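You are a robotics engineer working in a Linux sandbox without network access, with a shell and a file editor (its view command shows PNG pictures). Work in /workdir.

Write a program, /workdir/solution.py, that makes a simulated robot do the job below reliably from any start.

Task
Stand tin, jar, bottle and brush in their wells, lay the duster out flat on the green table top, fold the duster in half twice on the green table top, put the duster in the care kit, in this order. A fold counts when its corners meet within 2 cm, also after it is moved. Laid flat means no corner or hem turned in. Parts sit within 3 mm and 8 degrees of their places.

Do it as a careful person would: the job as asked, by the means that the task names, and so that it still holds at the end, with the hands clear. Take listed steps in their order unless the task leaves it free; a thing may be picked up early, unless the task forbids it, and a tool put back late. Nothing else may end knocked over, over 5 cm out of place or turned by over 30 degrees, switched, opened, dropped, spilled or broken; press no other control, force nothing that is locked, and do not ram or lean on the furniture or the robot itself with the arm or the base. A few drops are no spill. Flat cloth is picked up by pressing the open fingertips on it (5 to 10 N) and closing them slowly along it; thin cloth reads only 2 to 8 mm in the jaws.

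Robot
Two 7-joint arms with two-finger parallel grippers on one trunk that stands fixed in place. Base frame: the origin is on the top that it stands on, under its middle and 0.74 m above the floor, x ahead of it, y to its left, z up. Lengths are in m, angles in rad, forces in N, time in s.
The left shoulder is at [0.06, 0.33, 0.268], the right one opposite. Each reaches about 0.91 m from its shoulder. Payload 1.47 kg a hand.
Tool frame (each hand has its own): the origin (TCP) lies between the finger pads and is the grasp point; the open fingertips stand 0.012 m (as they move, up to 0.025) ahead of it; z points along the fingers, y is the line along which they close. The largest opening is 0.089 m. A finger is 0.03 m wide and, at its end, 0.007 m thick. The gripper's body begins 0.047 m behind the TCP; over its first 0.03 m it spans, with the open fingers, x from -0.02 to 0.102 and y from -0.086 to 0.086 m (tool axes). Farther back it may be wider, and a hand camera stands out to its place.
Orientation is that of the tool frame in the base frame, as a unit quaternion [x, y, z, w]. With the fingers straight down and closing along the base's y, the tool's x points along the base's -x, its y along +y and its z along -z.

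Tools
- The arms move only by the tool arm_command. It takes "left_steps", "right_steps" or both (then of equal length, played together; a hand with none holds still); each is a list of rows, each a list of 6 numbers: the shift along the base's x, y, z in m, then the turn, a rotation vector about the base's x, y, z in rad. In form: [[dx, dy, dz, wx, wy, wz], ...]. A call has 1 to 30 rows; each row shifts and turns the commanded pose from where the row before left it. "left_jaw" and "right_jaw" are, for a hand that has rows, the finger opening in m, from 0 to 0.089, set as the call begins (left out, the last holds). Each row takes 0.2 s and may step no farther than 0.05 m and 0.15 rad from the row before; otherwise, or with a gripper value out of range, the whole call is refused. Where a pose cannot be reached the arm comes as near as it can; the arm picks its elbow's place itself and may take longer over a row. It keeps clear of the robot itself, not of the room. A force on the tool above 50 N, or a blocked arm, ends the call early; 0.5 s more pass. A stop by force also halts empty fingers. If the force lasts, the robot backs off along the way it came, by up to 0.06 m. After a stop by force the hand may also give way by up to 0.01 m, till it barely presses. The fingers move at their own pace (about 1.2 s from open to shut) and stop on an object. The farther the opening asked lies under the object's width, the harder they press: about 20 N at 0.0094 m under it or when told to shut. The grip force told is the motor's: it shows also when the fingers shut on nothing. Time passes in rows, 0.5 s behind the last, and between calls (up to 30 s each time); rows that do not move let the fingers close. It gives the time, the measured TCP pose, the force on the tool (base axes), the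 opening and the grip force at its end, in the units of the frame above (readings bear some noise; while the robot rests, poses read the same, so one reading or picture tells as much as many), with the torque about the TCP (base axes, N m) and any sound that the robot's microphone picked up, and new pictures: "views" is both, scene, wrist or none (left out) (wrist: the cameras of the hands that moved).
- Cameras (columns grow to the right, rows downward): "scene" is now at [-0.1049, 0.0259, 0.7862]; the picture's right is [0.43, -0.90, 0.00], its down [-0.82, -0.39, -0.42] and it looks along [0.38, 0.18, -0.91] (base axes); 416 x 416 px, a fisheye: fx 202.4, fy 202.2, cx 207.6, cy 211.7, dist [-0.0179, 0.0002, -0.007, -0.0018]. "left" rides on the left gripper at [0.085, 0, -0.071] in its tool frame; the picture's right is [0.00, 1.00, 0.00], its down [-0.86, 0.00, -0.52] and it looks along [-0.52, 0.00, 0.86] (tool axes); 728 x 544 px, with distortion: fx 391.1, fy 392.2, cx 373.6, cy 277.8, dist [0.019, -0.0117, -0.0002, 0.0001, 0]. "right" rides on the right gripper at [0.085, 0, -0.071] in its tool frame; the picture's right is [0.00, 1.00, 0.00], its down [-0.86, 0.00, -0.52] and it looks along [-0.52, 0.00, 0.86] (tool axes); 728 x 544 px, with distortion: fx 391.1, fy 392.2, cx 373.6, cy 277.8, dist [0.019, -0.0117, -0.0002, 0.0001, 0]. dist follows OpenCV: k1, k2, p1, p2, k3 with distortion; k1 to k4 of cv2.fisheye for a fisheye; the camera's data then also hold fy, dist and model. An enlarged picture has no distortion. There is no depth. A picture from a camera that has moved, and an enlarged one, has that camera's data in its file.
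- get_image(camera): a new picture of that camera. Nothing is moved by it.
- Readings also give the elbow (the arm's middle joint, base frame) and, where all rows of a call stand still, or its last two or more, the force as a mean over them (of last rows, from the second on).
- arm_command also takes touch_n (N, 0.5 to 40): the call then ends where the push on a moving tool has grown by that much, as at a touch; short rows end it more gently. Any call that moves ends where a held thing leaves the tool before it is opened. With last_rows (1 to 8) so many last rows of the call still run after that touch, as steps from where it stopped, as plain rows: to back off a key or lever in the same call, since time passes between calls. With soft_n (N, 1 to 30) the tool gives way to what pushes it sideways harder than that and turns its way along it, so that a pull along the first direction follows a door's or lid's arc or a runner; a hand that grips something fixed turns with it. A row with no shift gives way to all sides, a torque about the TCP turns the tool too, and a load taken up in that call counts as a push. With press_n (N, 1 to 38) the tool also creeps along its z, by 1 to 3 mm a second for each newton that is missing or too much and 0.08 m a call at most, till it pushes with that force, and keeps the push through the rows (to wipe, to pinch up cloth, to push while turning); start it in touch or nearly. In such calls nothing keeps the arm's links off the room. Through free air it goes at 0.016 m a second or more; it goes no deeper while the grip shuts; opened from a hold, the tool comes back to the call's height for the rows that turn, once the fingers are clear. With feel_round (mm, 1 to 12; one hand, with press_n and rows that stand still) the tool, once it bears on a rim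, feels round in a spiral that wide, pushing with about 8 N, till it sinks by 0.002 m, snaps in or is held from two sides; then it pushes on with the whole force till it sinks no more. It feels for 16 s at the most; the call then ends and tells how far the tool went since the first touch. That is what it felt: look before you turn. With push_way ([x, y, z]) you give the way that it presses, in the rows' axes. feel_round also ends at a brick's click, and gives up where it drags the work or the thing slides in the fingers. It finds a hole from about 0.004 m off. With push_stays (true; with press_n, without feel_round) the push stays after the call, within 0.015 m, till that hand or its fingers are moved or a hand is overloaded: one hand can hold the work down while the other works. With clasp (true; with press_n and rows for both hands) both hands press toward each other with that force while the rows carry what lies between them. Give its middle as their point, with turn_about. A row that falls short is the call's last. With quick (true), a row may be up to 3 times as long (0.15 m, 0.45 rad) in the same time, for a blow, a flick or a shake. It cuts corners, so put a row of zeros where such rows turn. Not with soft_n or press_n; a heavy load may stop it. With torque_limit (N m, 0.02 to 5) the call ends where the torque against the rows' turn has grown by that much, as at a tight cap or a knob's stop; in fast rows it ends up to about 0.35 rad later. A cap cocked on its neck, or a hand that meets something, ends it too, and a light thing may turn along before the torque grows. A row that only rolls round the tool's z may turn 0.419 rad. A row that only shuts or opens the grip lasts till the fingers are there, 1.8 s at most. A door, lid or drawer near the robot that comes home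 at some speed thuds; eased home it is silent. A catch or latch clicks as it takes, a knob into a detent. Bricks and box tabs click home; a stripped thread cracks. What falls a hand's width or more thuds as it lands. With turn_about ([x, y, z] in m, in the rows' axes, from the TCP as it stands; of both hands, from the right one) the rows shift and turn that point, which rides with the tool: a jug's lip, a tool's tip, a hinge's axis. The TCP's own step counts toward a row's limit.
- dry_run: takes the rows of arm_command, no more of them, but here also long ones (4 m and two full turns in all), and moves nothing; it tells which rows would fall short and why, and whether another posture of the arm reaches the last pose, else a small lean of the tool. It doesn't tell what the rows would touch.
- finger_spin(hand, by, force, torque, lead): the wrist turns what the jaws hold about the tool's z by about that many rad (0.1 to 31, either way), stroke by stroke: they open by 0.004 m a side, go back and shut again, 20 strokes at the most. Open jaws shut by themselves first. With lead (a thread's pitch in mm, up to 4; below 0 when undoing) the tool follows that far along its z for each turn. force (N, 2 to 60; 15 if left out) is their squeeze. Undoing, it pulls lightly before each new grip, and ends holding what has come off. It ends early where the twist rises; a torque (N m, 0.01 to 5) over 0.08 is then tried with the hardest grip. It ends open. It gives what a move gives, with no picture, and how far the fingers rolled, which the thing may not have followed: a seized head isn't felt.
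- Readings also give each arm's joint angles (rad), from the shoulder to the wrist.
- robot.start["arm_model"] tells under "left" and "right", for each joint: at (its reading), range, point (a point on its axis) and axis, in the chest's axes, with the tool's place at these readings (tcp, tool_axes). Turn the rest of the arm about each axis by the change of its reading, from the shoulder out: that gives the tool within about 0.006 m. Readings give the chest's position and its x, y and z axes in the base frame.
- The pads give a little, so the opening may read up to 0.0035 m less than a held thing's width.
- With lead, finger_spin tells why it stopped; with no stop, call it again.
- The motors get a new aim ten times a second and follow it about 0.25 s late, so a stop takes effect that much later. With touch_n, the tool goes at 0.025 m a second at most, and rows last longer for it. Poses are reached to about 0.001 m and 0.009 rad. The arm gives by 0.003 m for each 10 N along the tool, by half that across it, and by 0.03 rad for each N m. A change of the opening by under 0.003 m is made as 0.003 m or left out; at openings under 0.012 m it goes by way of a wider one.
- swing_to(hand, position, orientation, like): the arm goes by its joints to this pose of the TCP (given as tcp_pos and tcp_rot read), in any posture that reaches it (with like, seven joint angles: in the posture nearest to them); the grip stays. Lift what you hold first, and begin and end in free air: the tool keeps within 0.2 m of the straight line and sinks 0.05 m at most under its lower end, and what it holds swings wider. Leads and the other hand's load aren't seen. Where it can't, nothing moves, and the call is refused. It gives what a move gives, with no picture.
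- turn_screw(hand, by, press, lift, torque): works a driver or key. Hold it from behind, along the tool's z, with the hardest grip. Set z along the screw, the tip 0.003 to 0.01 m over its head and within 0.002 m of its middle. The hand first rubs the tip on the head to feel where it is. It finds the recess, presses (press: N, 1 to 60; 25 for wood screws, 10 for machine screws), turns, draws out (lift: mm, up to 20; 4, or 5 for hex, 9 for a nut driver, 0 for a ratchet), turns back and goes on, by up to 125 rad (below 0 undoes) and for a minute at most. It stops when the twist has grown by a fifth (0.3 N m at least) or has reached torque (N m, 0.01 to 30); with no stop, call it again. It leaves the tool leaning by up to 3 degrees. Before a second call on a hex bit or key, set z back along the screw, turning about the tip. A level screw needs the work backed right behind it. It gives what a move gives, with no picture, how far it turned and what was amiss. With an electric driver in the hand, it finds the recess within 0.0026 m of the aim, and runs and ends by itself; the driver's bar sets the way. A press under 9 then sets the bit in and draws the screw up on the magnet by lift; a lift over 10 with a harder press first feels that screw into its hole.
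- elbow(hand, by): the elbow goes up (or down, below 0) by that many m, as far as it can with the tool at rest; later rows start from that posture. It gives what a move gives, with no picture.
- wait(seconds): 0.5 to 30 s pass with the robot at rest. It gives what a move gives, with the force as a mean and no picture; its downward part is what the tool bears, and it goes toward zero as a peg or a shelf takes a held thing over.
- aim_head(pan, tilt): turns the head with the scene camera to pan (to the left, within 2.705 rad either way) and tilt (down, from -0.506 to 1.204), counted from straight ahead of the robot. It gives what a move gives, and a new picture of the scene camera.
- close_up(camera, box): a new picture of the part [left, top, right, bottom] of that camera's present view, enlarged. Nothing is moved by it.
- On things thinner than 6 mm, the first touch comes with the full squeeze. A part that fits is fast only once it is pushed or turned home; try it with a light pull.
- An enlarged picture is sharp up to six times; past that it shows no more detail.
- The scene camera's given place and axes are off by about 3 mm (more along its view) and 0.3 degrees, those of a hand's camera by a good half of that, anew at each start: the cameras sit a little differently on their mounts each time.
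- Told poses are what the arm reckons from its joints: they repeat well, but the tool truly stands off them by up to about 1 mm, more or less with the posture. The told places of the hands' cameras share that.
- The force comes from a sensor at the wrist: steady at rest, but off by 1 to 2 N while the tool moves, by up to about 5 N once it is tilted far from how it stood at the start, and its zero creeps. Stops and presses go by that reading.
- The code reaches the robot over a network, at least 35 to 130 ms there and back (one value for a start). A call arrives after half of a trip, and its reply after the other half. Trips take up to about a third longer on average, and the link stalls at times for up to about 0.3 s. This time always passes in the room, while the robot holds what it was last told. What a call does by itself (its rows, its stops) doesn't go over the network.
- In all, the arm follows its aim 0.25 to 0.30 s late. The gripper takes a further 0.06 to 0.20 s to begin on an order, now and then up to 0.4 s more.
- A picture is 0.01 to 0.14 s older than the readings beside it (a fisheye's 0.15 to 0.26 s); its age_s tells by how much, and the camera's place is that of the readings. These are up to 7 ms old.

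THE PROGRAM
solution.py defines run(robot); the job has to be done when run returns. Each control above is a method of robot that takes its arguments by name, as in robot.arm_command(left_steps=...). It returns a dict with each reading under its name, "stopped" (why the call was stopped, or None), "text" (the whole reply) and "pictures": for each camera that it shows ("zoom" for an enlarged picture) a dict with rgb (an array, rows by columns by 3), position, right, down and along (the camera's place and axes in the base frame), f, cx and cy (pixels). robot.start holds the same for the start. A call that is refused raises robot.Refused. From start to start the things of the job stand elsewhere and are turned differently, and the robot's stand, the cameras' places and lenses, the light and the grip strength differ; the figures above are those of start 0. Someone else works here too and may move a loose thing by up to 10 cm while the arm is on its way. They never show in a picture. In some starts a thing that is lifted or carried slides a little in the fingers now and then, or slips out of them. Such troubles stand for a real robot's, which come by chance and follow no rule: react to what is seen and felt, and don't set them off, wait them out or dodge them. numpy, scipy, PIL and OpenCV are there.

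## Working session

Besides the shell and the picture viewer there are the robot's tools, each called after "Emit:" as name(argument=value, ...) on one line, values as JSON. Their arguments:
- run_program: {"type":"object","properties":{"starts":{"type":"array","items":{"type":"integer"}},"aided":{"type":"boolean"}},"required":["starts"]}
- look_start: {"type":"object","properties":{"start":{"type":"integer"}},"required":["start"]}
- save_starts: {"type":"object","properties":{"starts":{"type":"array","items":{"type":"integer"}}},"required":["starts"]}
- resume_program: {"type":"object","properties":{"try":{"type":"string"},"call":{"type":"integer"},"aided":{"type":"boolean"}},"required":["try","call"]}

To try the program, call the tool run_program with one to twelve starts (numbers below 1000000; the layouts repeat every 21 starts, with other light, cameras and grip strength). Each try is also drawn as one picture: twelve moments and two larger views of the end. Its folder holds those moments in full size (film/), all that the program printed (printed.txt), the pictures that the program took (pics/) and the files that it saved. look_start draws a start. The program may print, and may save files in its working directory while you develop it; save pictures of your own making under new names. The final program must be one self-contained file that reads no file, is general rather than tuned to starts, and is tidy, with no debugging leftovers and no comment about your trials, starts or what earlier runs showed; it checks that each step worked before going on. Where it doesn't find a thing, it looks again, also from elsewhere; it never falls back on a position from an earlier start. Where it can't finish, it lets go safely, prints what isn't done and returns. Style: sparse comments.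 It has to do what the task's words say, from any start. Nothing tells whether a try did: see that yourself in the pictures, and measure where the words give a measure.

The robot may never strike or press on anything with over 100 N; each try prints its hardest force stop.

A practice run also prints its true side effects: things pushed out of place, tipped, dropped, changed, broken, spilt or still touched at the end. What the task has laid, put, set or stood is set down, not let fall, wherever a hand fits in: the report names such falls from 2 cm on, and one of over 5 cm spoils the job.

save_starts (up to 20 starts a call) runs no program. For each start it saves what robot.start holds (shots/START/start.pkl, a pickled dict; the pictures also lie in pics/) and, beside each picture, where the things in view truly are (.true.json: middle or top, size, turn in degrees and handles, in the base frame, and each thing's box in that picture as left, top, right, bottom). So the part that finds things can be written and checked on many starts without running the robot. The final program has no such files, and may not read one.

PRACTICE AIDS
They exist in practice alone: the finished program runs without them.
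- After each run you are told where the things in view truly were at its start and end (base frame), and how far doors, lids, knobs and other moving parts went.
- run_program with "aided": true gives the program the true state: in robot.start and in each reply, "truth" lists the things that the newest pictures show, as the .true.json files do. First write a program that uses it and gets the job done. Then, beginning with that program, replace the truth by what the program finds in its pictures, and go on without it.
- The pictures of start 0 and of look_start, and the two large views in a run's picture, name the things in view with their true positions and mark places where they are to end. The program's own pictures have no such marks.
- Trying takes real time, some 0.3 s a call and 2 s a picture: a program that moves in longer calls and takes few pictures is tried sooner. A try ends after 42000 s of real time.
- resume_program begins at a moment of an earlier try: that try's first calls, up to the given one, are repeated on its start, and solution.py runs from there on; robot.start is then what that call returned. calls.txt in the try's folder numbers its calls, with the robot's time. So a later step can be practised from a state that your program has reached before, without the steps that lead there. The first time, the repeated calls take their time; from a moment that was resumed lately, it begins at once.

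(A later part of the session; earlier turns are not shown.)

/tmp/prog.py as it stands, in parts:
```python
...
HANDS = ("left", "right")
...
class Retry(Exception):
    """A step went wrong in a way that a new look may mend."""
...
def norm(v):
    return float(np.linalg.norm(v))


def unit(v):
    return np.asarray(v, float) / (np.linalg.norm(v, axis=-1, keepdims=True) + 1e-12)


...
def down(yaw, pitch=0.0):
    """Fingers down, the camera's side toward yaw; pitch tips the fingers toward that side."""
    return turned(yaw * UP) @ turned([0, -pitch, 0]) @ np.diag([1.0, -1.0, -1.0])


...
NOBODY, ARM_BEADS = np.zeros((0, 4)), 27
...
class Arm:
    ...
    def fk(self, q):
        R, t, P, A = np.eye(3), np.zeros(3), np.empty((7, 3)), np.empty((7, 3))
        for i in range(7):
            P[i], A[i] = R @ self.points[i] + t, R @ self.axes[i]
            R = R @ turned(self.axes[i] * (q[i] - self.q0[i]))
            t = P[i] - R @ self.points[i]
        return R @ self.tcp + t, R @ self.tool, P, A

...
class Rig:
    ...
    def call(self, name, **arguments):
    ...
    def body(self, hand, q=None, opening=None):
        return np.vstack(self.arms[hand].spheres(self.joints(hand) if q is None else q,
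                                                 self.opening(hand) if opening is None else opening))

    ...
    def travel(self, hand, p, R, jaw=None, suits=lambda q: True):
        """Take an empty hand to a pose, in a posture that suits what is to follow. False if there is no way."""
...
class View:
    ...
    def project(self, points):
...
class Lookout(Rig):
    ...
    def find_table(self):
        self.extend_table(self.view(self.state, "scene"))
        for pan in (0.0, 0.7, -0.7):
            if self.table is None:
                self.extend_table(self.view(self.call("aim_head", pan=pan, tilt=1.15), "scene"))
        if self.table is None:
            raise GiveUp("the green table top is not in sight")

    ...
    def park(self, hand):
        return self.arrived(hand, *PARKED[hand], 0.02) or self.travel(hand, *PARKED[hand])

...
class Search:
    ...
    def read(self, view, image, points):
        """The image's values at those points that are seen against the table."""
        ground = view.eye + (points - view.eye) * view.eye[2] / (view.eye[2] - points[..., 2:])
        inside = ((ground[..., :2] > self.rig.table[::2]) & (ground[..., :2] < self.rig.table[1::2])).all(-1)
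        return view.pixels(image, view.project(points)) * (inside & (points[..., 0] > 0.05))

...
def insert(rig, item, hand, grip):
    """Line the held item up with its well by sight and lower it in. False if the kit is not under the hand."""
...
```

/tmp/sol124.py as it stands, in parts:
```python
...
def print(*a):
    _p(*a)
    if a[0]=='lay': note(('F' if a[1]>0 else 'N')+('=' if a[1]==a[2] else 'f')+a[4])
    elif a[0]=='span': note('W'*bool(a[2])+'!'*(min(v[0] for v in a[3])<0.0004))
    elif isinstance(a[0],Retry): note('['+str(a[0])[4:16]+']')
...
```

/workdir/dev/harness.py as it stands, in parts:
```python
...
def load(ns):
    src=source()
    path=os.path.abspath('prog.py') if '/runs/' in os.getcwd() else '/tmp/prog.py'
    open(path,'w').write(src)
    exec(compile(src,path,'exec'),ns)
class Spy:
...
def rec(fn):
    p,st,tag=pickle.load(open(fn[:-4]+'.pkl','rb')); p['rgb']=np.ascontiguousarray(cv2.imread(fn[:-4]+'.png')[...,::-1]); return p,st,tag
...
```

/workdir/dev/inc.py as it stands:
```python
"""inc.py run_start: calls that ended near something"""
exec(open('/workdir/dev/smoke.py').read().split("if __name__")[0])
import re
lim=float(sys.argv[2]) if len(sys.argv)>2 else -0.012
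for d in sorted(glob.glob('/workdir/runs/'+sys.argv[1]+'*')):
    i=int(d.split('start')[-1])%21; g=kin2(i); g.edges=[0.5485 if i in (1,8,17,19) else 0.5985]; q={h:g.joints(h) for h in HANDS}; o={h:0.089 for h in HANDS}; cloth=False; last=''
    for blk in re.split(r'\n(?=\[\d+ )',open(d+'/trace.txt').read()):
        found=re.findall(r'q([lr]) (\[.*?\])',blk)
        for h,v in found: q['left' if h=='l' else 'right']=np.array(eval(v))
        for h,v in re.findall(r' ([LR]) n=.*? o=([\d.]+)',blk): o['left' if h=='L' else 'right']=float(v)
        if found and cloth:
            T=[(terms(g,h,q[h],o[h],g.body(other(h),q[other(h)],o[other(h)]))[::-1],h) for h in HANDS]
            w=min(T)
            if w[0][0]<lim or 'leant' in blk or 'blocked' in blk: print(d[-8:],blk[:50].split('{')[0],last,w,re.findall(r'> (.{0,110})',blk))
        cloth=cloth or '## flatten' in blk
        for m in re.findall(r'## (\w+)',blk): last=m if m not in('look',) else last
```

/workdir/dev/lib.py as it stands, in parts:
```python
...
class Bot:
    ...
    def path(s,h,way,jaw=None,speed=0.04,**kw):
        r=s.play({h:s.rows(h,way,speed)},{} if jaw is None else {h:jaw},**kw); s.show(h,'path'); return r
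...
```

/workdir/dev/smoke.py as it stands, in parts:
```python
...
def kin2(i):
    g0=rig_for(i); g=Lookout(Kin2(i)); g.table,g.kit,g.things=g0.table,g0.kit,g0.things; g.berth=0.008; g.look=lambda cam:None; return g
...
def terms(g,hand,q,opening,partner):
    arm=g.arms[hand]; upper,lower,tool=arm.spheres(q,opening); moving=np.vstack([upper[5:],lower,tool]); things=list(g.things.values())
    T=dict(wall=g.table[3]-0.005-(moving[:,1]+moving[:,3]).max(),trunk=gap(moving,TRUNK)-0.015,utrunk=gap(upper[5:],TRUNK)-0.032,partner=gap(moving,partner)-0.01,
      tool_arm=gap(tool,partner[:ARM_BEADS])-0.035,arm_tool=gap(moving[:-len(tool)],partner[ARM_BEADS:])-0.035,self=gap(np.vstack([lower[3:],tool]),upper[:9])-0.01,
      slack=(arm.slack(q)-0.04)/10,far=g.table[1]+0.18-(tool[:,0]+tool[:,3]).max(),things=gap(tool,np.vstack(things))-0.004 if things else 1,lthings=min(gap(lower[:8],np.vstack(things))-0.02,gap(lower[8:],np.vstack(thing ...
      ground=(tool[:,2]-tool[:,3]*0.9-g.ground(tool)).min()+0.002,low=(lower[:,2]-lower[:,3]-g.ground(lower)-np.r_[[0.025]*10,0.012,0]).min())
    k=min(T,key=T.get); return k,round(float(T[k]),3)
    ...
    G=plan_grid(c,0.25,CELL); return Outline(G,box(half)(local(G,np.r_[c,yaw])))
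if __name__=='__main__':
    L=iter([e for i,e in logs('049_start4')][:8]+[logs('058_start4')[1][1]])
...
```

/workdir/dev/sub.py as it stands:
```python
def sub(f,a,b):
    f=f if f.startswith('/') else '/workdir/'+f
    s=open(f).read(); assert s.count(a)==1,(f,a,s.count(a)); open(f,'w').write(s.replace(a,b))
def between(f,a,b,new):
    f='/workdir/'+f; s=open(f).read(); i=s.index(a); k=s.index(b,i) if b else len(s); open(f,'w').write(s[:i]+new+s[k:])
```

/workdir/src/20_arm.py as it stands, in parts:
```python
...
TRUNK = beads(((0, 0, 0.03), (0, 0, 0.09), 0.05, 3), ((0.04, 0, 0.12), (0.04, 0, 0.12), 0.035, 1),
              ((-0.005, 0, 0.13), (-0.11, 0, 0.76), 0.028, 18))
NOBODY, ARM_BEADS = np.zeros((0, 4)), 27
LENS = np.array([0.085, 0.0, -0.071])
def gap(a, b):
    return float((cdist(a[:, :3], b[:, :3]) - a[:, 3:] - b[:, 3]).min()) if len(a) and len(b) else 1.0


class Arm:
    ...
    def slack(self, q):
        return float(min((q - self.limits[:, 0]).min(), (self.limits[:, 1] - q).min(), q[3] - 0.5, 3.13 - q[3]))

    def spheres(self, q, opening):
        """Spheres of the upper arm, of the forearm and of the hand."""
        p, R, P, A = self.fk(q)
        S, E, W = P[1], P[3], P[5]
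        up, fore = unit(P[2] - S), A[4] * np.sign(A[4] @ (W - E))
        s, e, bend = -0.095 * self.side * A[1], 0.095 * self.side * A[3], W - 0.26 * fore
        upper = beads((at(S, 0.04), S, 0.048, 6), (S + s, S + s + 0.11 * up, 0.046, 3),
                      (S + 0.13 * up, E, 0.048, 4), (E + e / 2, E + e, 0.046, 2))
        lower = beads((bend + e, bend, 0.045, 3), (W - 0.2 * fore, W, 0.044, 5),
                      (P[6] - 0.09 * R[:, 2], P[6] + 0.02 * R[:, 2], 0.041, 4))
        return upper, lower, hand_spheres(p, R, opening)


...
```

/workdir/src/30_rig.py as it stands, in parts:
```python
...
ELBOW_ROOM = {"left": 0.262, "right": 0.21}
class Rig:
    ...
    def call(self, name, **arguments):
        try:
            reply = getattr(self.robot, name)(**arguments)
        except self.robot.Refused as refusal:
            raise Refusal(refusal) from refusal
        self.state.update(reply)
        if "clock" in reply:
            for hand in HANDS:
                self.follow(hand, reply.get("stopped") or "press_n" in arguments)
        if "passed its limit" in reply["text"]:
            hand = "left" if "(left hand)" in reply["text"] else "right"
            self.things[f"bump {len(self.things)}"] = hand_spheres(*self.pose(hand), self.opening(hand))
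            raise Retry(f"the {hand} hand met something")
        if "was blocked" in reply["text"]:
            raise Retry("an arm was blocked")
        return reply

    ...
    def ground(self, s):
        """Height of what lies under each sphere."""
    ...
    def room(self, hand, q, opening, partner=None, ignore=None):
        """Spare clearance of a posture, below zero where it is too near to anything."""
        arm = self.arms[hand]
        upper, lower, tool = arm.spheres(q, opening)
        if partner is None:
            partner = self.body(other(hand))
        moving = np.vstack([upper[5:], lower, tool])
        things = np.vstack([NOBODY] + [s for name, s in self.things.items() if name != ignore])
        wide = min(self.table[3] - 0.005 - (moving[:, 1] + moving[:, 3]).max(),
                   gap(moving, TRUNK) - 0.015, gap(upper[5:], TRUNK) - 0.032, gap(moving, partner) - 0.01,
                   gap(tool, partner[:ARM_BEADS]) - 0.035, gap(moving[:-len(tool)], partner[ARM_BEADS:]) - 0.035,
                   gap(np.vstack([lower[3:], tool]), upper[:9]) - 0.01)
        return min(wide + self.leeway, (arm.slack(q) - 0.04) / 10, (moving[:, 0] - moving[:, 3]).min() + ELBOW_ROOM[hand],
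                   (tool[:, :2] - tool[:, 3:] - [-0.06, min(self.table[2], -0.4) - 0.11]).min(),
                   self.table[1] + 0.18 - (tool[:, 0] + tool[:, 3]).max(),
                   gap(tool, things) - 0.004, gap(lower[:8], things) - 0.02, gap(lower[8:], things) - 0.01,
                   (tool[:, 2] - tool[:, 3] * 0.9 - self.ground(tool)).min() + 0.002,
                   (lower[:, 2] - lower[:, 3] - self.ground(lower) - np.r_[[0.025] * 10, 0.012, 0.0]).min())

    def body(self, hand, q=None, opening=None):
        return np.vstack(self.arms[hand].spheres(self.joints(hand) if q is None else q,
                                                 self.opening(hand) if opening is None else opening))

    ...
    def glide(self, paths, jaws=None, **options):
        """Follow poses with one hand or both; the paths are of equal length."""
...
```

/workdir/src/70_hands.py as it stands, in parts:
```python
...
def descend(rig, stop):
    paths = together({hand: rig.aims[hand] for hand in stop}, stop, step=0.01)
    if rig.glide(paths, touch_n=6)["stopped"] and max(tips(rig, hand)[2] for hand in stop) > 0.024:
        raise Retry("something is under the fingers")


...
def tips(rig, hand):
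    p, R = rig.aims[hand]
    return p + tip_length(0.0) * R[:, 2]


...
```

Emit:
run_program(starts=[0], aided=true)

```text
start 0: the program ran to its end; ended at 46 s after 31 calls; force stops 0; side effects: none; picture: runs/132_start0/film.png
truly, at the start (base frame, m): care kit middle [0.475, -0.272, 0.015], turned 90.0 degrees; horsehair brush middle [0.245, -0.115, 0.018], turned 24.0 degrees; balm tin middle [0.222, 0.001, 0.014], turned -157.0 degrees; wax jar middle [0.261, -0.302, 0.021], turned -78.0 degrees; lotion bottle middle [0.315, -0.152, 0.042], turned -2.0 degrees; duster middle [0.33, 0.166, 0.022], its own corners [[0.363, 0.05, 0.003], [0.333, 0.152, 0.001], [0.224, 0.227, 0.001], [0.368, 0.131, 0.039]], 19% lying open; green table top top [0.25, 0.012, 0.0], turned 0.0 degrees; care kit top [0.475, -0.221, 0.005], turned 90.0 degrees
truly, at the end (base frame, m): care kit middle [0.475, -0.272, 0.015], turned 90.0 degrees; horsehair brush middle [0.245, -0.115, 0.018], turned 24.0 degrees; balm tin middle [0.222, 0.001, 0.014], turned -157.0 degrees; wax jar middle [0.261, -0.302, 0.021], turned -78.0 degrees; lotion bottle middle [0.315, -0.152, 0.042], turned -2.0 degrees; duster middle [0.33, 0.166, 0.022], its own corners [[0.363, 0.05, 0.003], [0.333, 0.152, 0.001], [0.224, 0.227, 0.001], [0.368, 0.131, 0.039]], 19% lying open; green table top top [0.25, 0.012, 0.0], turned 0.0 degrees; care kit top [0.475, -0.221, 0.005], turned 90.0 degrees
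True
True
True
True
```

View /workdir/viz/m.png

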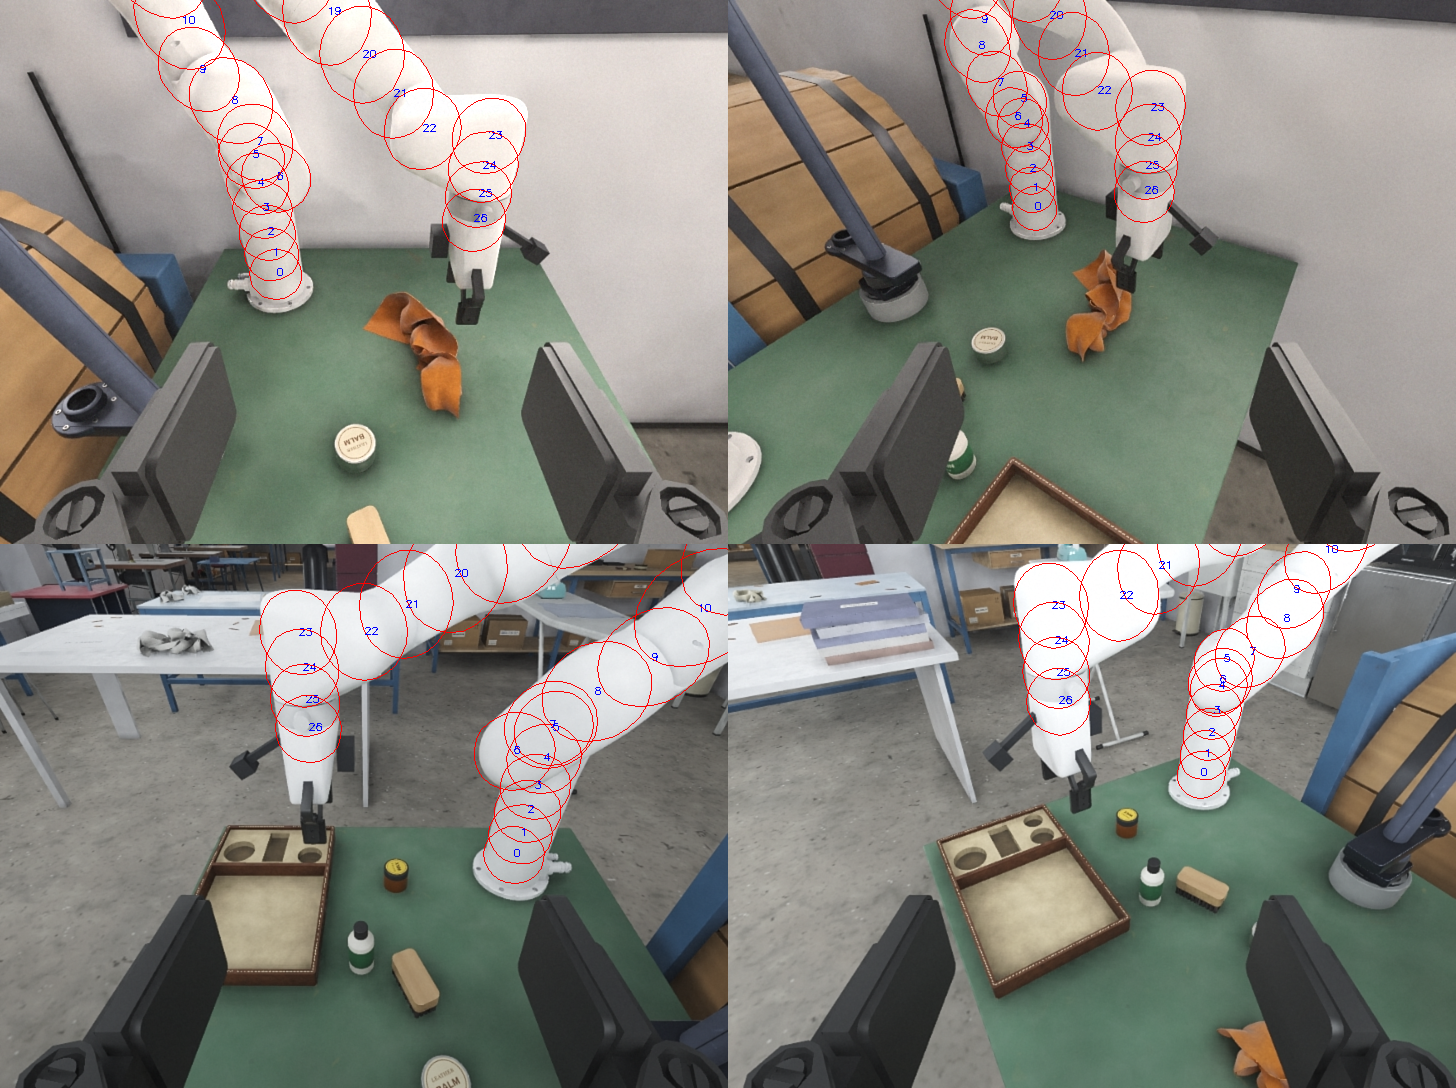

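```bash
cd /workdir && cat > solution.py <<'EOF'
import sys; sys.path.insert(0,'/workdir/dev')
import harness; harness.load(globals())
def run(robot):
    robot=harness.Spy(robot); g=Lookout(robot); g.find_table(); g.park('left')
    shot=lambda cam:g.call('get_image',camera=cam)
    g.travel('right',np.array([0.25,-0.12,0.2]),down(0.8))
    for p,R in (([0.5,0.15,0.42],down(-2.35,1.9)),([0.25,0.15,0.5],down(-1.9,1.85)),([0.55,0.0,0.55],down(-2.6,1.7))):
        print(g.travel('left',np.array(p),R)); shot('left')
    g.park('left'); g.park('right'); g.travel('left',np.array([0.3,0.1,0.2]),down(-0.8))
    for p,R in (([0.5,-0.15,0.42],down(2.3,1.9)),([0.25,-0.17,0.5],down(1.9,1.85)),([0.55,0.0,0.55],down(2.6,1.7))):
        print(g.travel('right',np.array(p),R)); shot('right')
    g.park('right')
    for h,q in (('left',[-1.36, -0.904, 1.503, 2.471, 1.07, 1.105, 1.592]),('right',[-1.044, -0.651, 1.806, 2.231, 0.822, 0.93, 2.32])):
        p,R=g.arms[h].fk(np.array(q))[:2]; g.call('swing_to',hand=h,position=(p+[0,-0.02*(h=='right'),0.07]).tolist(),like=q,orientation=Rotation.from_matrix(R).as_quat().tolist())
    g.call('aim_head',pan=0.0,tilt=1.0); g.call('close_up',camera='scene',box=[70,70,346,346])
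EOF
cat > dev/ov.py <<'EOF'
exec(open('/workdir/dev/smoke.py').read().split("if __name__")[0])
g=kin2(0); ims=[]
for f in sys.argv[1:]:
    p,st,_=harness.rec(f); v=View(p); im=np.ascontiguousarray(p['rgb'][...,::-1]); g.state.update(st)
    for h in HANDS:
        if h in f: continue
        for k,s in enumerate(g.body(h)):
            w=s[:3]-v.eye
            if w@v.axes[:,2]<0.5*norm(w): continue
            a=unit(np.cross(w,v.axes[:,0])); t=np.linspace(0,6.283,24)[:,None]; u=v.project(s[:3]+s[3]*(np.cos(t)*a+np.sin(t)*np.cross(unit(w),a)))
            cv2.polylines(im,[u.astype(np.int32)],True,(0,0,255),1)
            if k<ARM_BEADS: cv2.putText(im,str(k),tuple(int(x) for x in u.mean(0)),0,0.35,(255,0,0),1)
    c=np.zeros((544,728,3),np.uint8); im=cv2.resize(im,None,fx=544/im.shape[0],fy=544/im.shape[0]); c[:,:im.shape[1]]=im[:,:728]; ims.append(c)
ims+=[ims[0]*0]*(len(ims)%2)
cv2.imwrite('/workdir/viz/m.png',np.vstack([np.hstack(ims[k:k+2]) for k in range(0,len(ims),2)]))
EOF
```

```text
(no output)
```

Emit:
run_program(starts=[0], aided=true)

```text
start 0: the program ran to its end; ended at 53 s after 53 calls; force stops 0; side effects: none; picture: runs/133_start0/film.png
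truly, at the start (base frame, m): care kit middle [0.475, -0.272, 0.015], turned 90.0 degrees; horsehair brush middle [0.245, -0.115, 0.018], turned 24.0 degrees; balm tin middle [0.222, 0.001, 0.014], turned -157.0 degrees; wax jar middle [0.261, -0.302, 0.021], turned -78.0 degrees; lotion bottle middle [0.315, -0.152, 0.042], turned -2.0 degrees; duster middle [0.33, 0.166, 0.022], its own corners [[0.363, 0.05, 0.003], [0.333, 0.152, 0.001], [0.224, 0.227, 0.001], [0.368, 0.131, 0.039]], 19% lying open; green table top top [0.25, 0.012, 0.0], turned 0.0 degrees; care kit top [0.475, -0.221, 0.005], turned 90.0 degrees
truly, at the end (base frame, m): care kit middle [0.475, -0.272, 0.015], turned 90.0 degrees; horsehair brush middle [0.245, -0.115, 0.018], turned 24.0 degrees; balm tin middle [0.222, 0.001, 0.014], turned -157.0 degrees; wax jar middle [0.261, -0.302, 0.021], turned -78.0 degrees; lotion bottle middle [0.315, -0.152, 0.042], turned -2.0 degrees; duster middle [0.33, 0.166, 0.022], its own corners [[0.363, 0.05, 0.003], [0.333, 0.152, 0.001], [0.224, 0.227, 0.001], [0.368, 0.131, 0.039]], 19% lying open; green table top top [0.25, 0.012, 0.0], turned 0.0 degrees
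False
True
False
True
True
False
```

```bash
cd /workdir && ls runs/133*/rec/*.png; python dev/ov.py runs/133*/rec/*_{left,right,zoom}.png
```

```text
runs/133_start0/rec/009_left.png
runs/133_start0/rec/012_left.png
runs/133_start0/rec/013_left.png
runs/133_start0/rec/021_right.png
runs/133_start0/rec/023_right.png
runs/133_start0/rec/024_right.png
runs/133_start0/rec/029_scene.png
runs/133_start0/rec/030_zoom.png
```

View /workdir/viz/m.png

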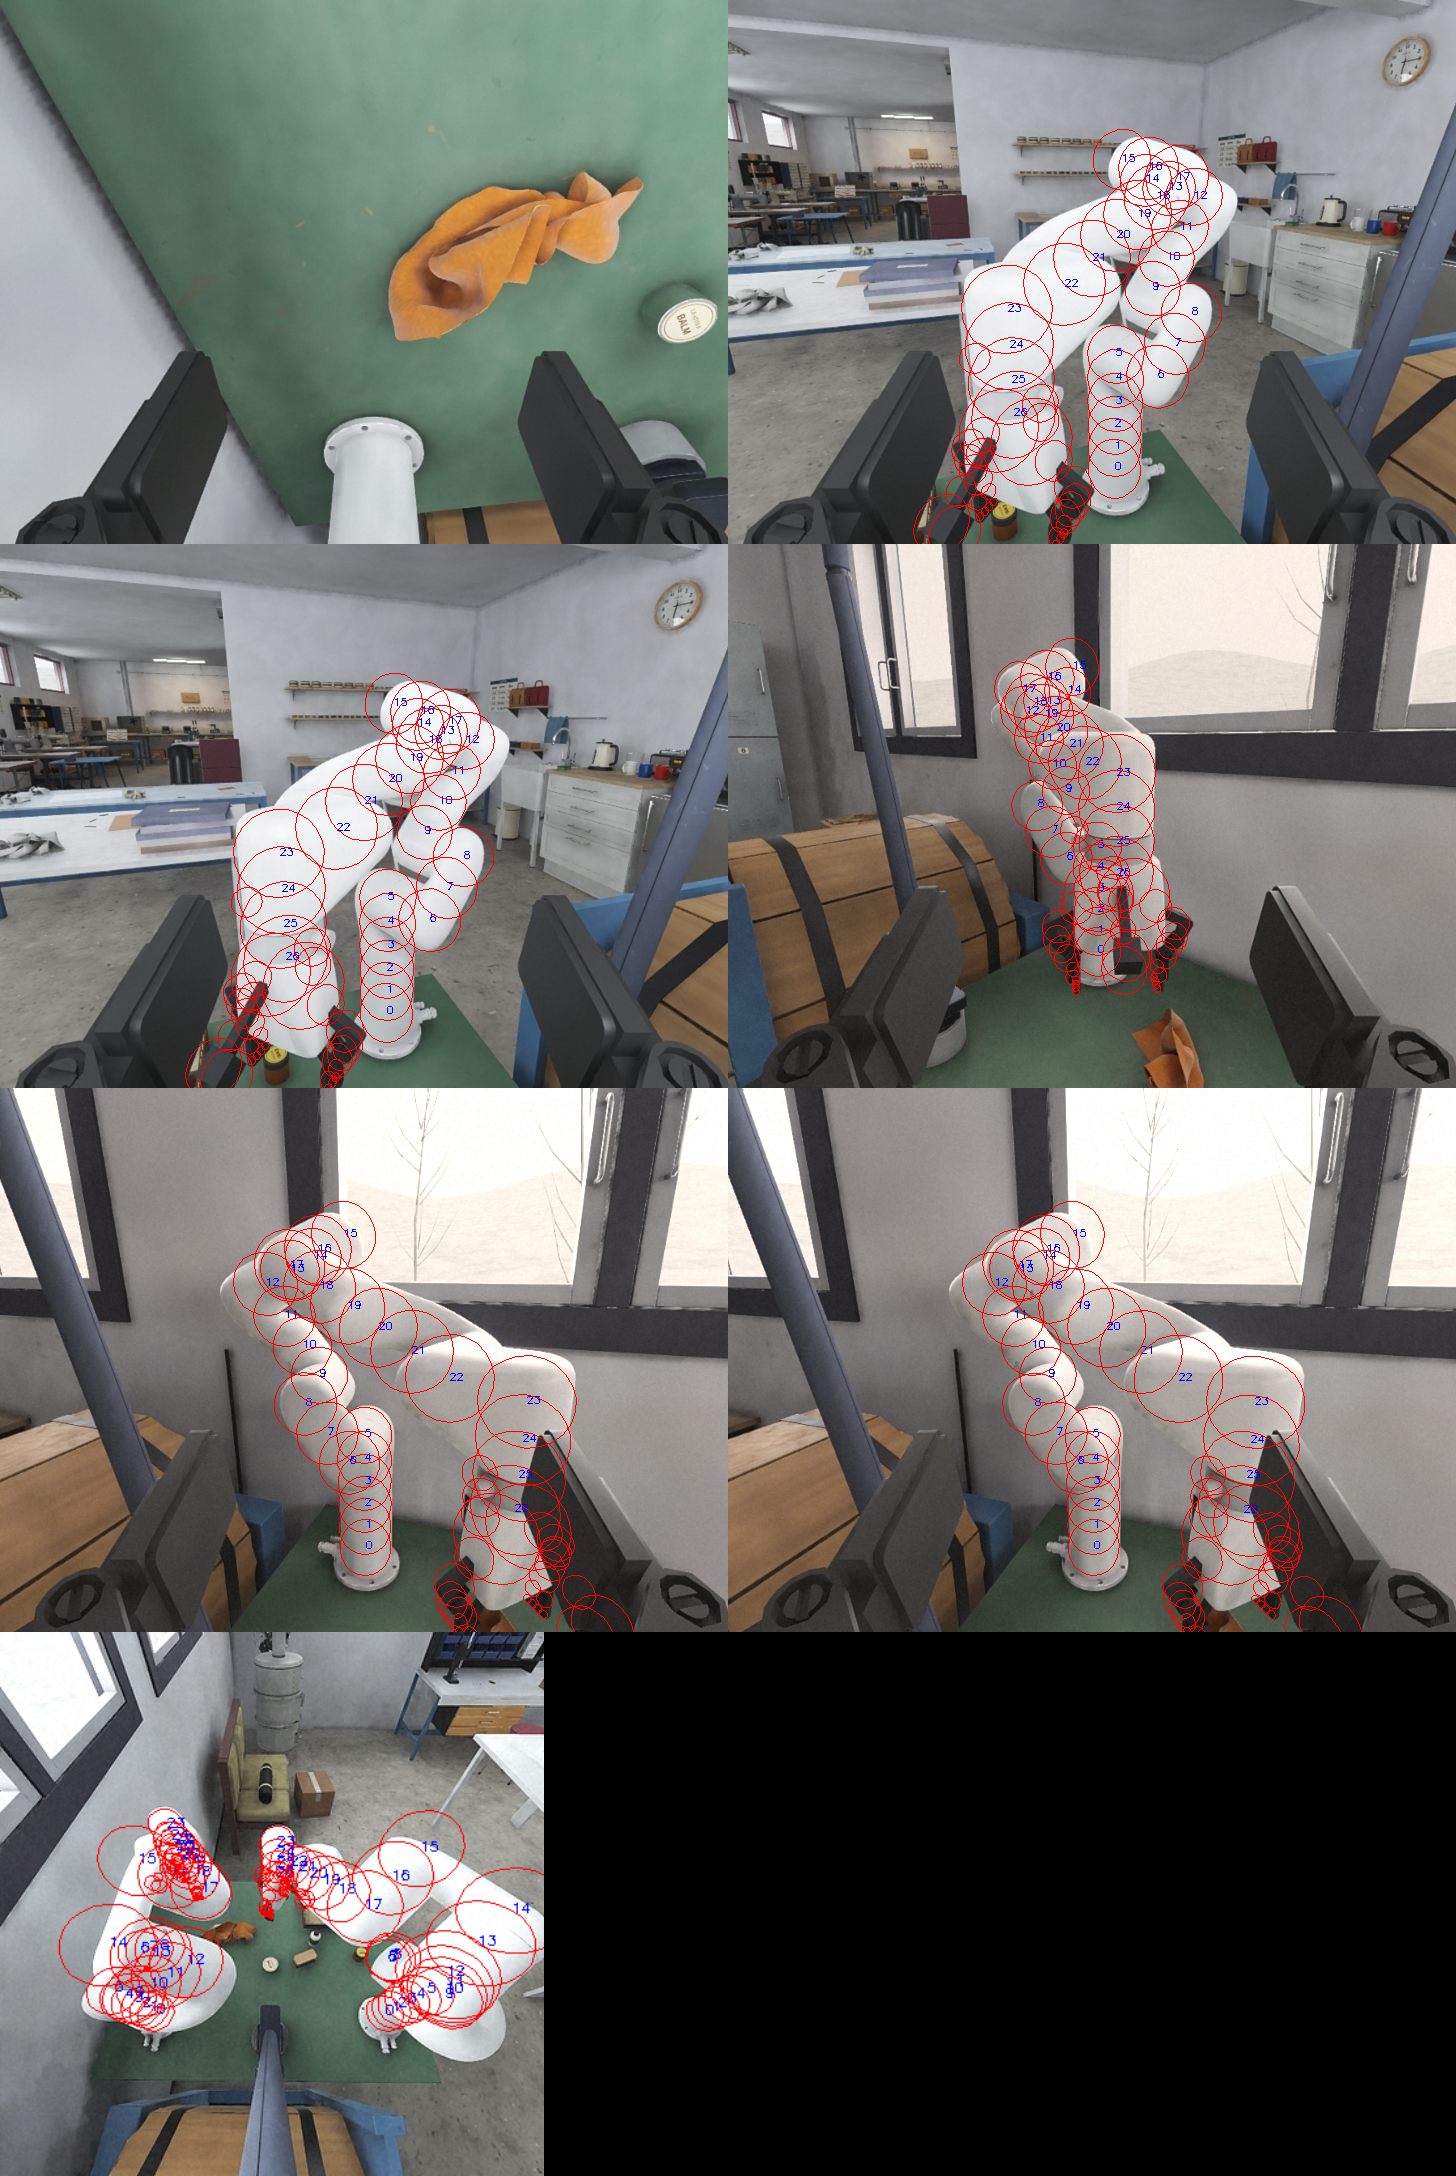

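```bash
cd /workdir && cat > /tmp/e.py <<'EOF'
import sys; sys.path.insert(0,'/workdir/dev')
from sub import *
f='src/20_arm.py'
sub(f,"np.zeros((0, 4)), 27","np.zeros((0, 4)), 29")
sub(f,"s, e, bend = -0.095 * self.side * A[1], 0.095 * self.side * A[3], W - 0.26 * fore","s, e, w, bend = -0.095 * self.side * A[1], 0.095 * self.side * A[3], -0.05 * self.side * A[5], W - 0.26 * fore")
sub(f,"(W - 0.2 * fore, W, 0.044, 5),\n","(W - 0.2 * fore, W, 0.044, 5), (W - 0.08 * fore + 0.6 * w, W + w, 0.04, 2),\n")
f='src/30_rig.py'
between(f,"        wide = min(","    def body(",'''        wide = min(self.table[3] - 0.005 - (moving[:, 1] + moving[:, 3]).max(),
                   gap(moving, TRUNK) - 0.015, gap(upper[5:], TRUNK) - 0.032, gap(moving, partner) - 0.01,
                   gap(lower, partner[:ARM_BEADS]) - 0.022, gap(upper[11:], partner) - 0.044, gap(moving, partner[11:15]) - 0.044,
                   gap(tool, partner[:ARM_BEADS]) - 0.03, gap(moving[:-len(tool)], partner[ARM_BEADS:]) - 0.03,
                   gap(np.vstack([lower[3:], tool]), upper[:9]) - 0.01)
        return min(wide + self.leeway, (arm.slack(q) - 0.04) / 10, (moving[:, 0] - moving[:, 3]).min() + ELBOW_ROOM[hand],
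                   (tool[:, :2] - tool[:, 3:] - [-0.06, min(self.table[2], -0.4) - 0.11]).min(),
                   self.table[1] + 0.19 - (tool[:, 0] + tool[:, 3]).max(), gap(tool, things) - 0.004, gap(lower, things) - 0.02,
                   (tool[:, 2] - tool[:, 3] * 0.9 - self.ground(tool)).min() + 0.002,
                   (lower[:, 2] - lower[:, 3] - self.ground(lower)).min() - 0.006)

''')
sub('dev/smoke.py',"min(gap(lower[:8],np.vstack(things))-0.02,gap(lower[8:],np.vstack(things))-0.01)","gap(lower,np.vstack(things))-0.02")
sub('dev/smoke.py',"-np.r_[[0.025]*10,0.012,0]).min())",").min()-0.006)")
sub('dev/smoke.py',"tool_arm=gap(tool,partner[:ARM_BEADS])-0.035,arm_tool=gap(moving[:-len(tool)],partner[ARM_BEADS:])-0.035","arms=gap(lower,partner[:ARM_BEADS])-0.022,elbows=min(gap(upper[11:],partner),gap(moving,partner[11:15]))-0.044,tool_arm=gap(tool,partner[:ARM_BEADS])-0.03,arm_tool=gap(moving[:-len(tool)],partner[ARM_BEADS:])-0.03")
sub('dev/smoke.py',"g.table[1]+0.18","g.table[1]+0.19")
EOF
python /tmp/e.py; python dev/ov.py runs/133*/rec/012_left.png $(ls runs/132*/rec/*_right.png | tail -1); grep -h -B1 -A3 '^\[373 ' runs/124_start154/trace.txt | cut -c1-600; grep -h '> .*leant' runs/124_start162/trace.txt | head -1
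```

```text
## lay 1.0 1.0 -1.27 -73
[373 t=765.1 2718s] arm_command {'touch_n': 6} L n=7 p=[0.2963, 0.1901, 0.0888] F=[-0.5, 0.4, 1.0] o=0.0455/0.1 R n=7 p=[0.5059, 0.1262, 0.0703] F=[-0.5, 0.0, 0.2] o=0.0475/0.1
      > left hand out of reach, approached as far as the arm can: row 2 (row 2: the arm would meet the other arm; short by 0.007 m and 0.0 rad)
      ql [-0.756, -0.799, 1.386, 2.59, 0.653, 1.197, 2.192]
      qr [-2.072, -0.679, 2.826, 1.621, 0.218, 0.745, 0.178]
      > the left upper arm leant on something, up to 17 N
```

View /workdir/viz/m.png

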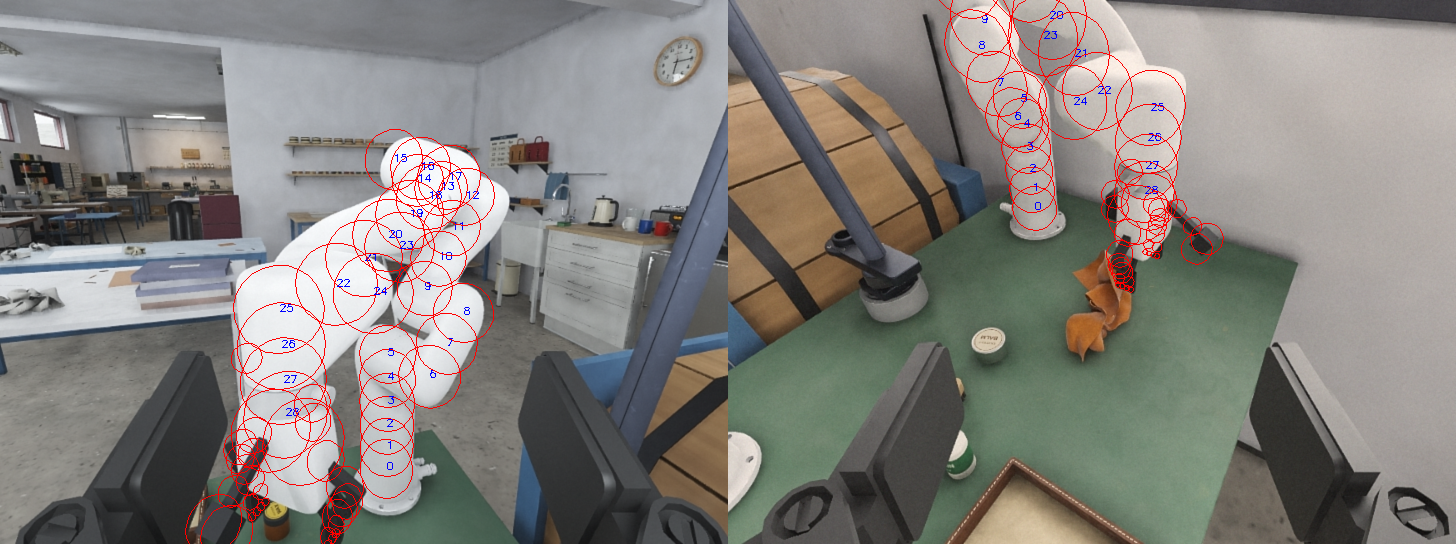

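```bash
cd /workdir && cat > /tmp/e.py <<'EOF'
import sys; sys.path.insert(0,'/workdir/dev')
from sub import *
f='src/20_arm.py'
sub(f,"np.zeros((0, 4)), 29","np.zeros((0, 4)), 30")
sub(f,"-0.05 * self.side * A[5]","0.046 * self.side * A[5]")
sub(f,"W + w, 0.04, 2),\n                      ","W + w, 0.04, 2),\n                      (W - w / 2, W - w / 2, 0.04, 1), ")
f='src/30_rig.py'
sub(f,"partner[:ARM_BEADS]) - 0.022","partner[:ARM_BEADS]) - 0.018")
sub('dev/smoke.py',"partner[:ARM_BEADS])-0.022","partner[:ARM_BEADS])-0.018")
sub(f,'if "was blocked" in reply["text"]:','if "was blocked" in reply["text"] or "leant on" in reply["text"] and "press_n" in arguments:')
sub('src/70_hands.py','''    if rig.glide(paths, touch_n=6)["stopped"] and max(tips(rig, hand)[2] for hand in stop) > 0.024:
        raise Retry("something is under the fingers")''','''    rig.glide(paths, touch_n=6)
    if max(tips(rig, hand)[2] for hand in stop) > 0.024:
        raise Retry("the fingers do not get down to the duster")''')
EOF
python /tmp/e.py; python dev/inc.py 124_start154 -0.012 | cut -c1-150; python dev/inc.py 124_start162 -0.02 | cut -c1-150 | head -3; python dev/k7.py 20;  (timeout 1500 python dev/k7.py 0 1 2 3 4 5 6 7 9 10 11 12 13 14 15 16 17 18 19 8 > /tmp/a.txt 2>&1 &); cp dev/c1.py solution.py
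```

```text
start154 [125 t=218.3 274s] elbow  lay ((-0.013, 'arms'), 'left') []
start154 [126 t=221.1 285s] arm_command  lay ((-0.014, 'arms'), 'left') []
start154 [127 t=222.8 296s] arm_command  lay ((-0.014, 'arms'), 'left') []
start154 [128 t=224.5 310s] arm_command  lay ((-0.017, 'arms'), 'left') []
start154 [129 t=226.2 323s] arm_command  lay ((-0.017, 'arms'), 'left') []
start154 [130 t=229.2 356s] arm_command  lay ((-0.015, 'arms'), 'left') []
start154 [131 t=235.5 423s] arm_command  lay ((-0.016, 'arms'), 'left') []
start154 [132 t=237.2 440s] arm_command  lay ((-0.014, 'arms'), 'left') []
start154 [133 t=243.5 508s] arm_command  lay ((-0.016, 'arms'), 'left') []
start154 [134 t=245.2 523s] arm_command  lay ((-0.017, 'arms'), 'left') []
start154 [135 t=247.0 542s] arm_command  lay ((-0.016, 'arms'), 'left') []
start154 [355 t=723.4 2588s] arm_command  span ((-0.02, 'arms'), 'left') []
start154 [357 t=725.6 2604s] arm_command  span ((-0.014, 'arms'), 'left') []
start154 [358 t=727.3 2616s] arm_command  span ((-0.015, 'arms'), 'left') []
start154 [359 t=729.0 2628s] arm_command  span ((-0.013, 'arms'), 'left') []
start154 [372 t=763.8 2717s] arm_command  span ((-0.02, 'arms'), 'left') ['left hand out of reach, approached as far as the arm can: row 4 (row 4: the
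start154 [373 t=765.1 2718s] arm_command  lay ((-0.023, 'arms'), 'left') ['left hand out of reach, approached as far as the arm can: row 2 (row 2: the
start154 [374 t=766.8 2719s] arm_command  lay ((-0.022, 'arms'), 'left') []
start154 [375 t=768.5 2720s] arm_command  lay ((-0.021, 'arms'), 'left') []
start154 [376 t=770.7 2728s] arm_command  lay ((-0.02, 'arms'), 'left') []
start154 [377 t=772.5 2737s] arm_command  lay ((-0.022, 'arms'), 'left') []
start154 [378 t=774.2 2746s] arm_command  lay ((-0.023, 'arms'), 'left') []
start154 [379 t=775.9 2755s] arm_command  lay ((-0.022, 'arms'), 'left') ['the left wrist leant on something, up to 9 N']
start154 [380 t=777.6 2763s] arm_command  lay ((-0.022, 'arms'), 'left') ['the left wrist leant on something, up to 7 N']
start154 [381 t=780.5 2781s] arm_command  lay ((-0.022, 'arms'), 'left') ['the right wrist leant on something, up to 19 N']
start154 [382 t=786.8 2821s] arm_command  lay ((-0.022, 'arms'), 'left') ['the left wrist leant on something, up to 22 N']
start154 [383 t=788.4 2831s] arm_command  lay ((-0.022, 'arms'), 'left') ['the left wrist leant on something, up to 16 N']
start154 [384 t=794.7 2872s] arm_command  lay ((-0.022, 'arms'), 'left') ['the left wrist leant on something, up to 23 N']
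start154 [385 t=796.4 2884s] arm_command  lay ((-0.021, 'arms'), 'left') ['the left wrist leant on something, up to 17 N']
start154 [386 t=798.3 2897s] arm_command  lay ((-0.022, 'arms'), 'left') ['the left wrist leant on something, up to 19 N']
start154 [387 t=803.0 2924s] arm_command  pinched ((0.033, 'slack'), 'right') ['the left wrist leant on something, up to 27 N']
start162 [718 t=1404.9 3542s] arm_command  lay ((-0.011, 'elbows'), 'left') ['the left upper arm leant on something, up to 17 N']
start162 [719 t=1406.5 3548s] arm_command  lay ((-0.011, 'elbows'), 'left') ['the right forearm leant on something, up to 31 N']
start162 [720 t=1409.5 3561s] arm_command  lay ((-0.011, 'elbows'), 'left') ['the right forearm leant on something, up to 46 N']
20 the hands cannot get at the duster's corners 11 2 17
```

Emit:
resume_program(try="124_start167", call=253, aided=true)

```text
start 167: the program ran to its end; ended at 521 s after 57 calls; force stops 0; side effects: none; picture: runs/134_start167/film.png
truly, at the start (base frame, m): care kit middle [0.439, -0.25, 0.015], turned 90.0 degrees; horsehair brush middle [0.227, -0.175, 0.018], turned 78.0 degrees; balm tin middle [0.085, -0.199, 0.014], turned 5.0 degrees; wax jar middle [0.181, -0.094, 0.021], turned -176.0 degrees; duster middle [0.387, 0.139, 0.017], its own corners [[0.413, 0.011, 0.009], [0.415, 0.134, 0.001], [0.278, 0.179, 0.001], [0.46, 0.147, 0.001]], 25% lying open; green table top top [0.25, 0.012, 0.0], turned 0.0 degrees; care kit top [0.439, -0.2, 0.005], turned 90.0 degrees
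truly, at the end (base frame, m): care kit middle [0.439, -0.25, 0.015], turned 90.0 degrees; horsehair brush middle [0.437, -0.348, 0.03], turned 180.0 degrees; balm tin middle [0.501, -0.337, 0.026], turned -8.0 degrees; wax jar middle [0.374, -0.327, 0.033], turned 121.0 degrees; lotion bottle middle [0.372, -0.373, 0.054], turned 162.0 degrees; duster middle [0.475, 0.095, 0.001], its own corners [[0.622, 0.236, -0.017], [0.611, -0.052, -0.008], [0.324, -0.047, 0.002], [0.333, 0.24, 0.001]], 95% lying open; green table top top [0.25, 0.012, 0.0], turned 0.0 degrees; care kit top [0.439, -0.2, 0.005], turned 90.0 degrees
```

```bash
cd /workdir; grep '^##' runs/134_*/trace.txt | grep -v 'before\|look' | cut -c1-150; tail -1 runs/134_*/trace.txt | cut -c1-400; grep -v 'F2 packed' /tmp/a.txt
```

```text
## side 0.2859999999990154 [np.float64(0.597), np.float64(0.597)] [[280,276],[278,-14],[564,-18],[576,264]] [[577,263,1],[561,-20,1],[273,-16,2],[283,
## CRASH Traceback (most recent call last):   File "solution.py", line 27, in run     try: exec(open('/workdir/dev/body.py').read(),globals()|locals()
## CRASH Traceback (most recent call last):   File "solution.py", line 27, in run     try: exec(open('/workdir/dev/body.py').read(),globals()|locals())          ~~~~^^^^^^^^^^^^^^^^^^^^^^^^^^^^^^^^^^^^^^^^^^^^^^^^^^^^^^^^   File "<string>", line 2, in <module>   File "/workdir/runs/134_start167/prog.py", line 2374, in persist     return step(rig, piece, *arguments)   File "/workdir/runs/134_start1
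0 the hands cannot get at the duster's corners 11 2 16
1 the hands cannot get at the duster's corners 11 1 18
2 the hands cannot get at the duster's corners 12 1 15
3 the hands cannot get at the duster's corners 10 2 16
4 the hands cannot get at the duster's corners 12 2 16
5 the hands cannot get at the duster's corners 10 1 11
6 the hands cannot get at the duster's corners 10 2 16
7 the hands cannot get at the duster's corners 10 2 13
9 the hands cannot get at the duster's corners 10 1 15
10 the hands cannot get at the duster's corners 12 2 16
11 the hands cannot get at the duster's corners 11 1 17
12 the hands cannot get at the duster's corners 13 2 7
13 the hands cannot get at the duster's corners 11 2 16
14 the hands cannot get at the duster's corners 11 2 14
15 the hands cannot get at the duster's corners 13 2 17
16 the hands cannot get at the duster's corners 10 2 9
17 the hands cannot get at the duster's corners 12 1 17
18 the hands cannot get at the duster's corners 11 2 11
19 the hands cannot get at the duster's corners 9 2 7
8 the hands cannot get at the duster's corners 10 1 11
```

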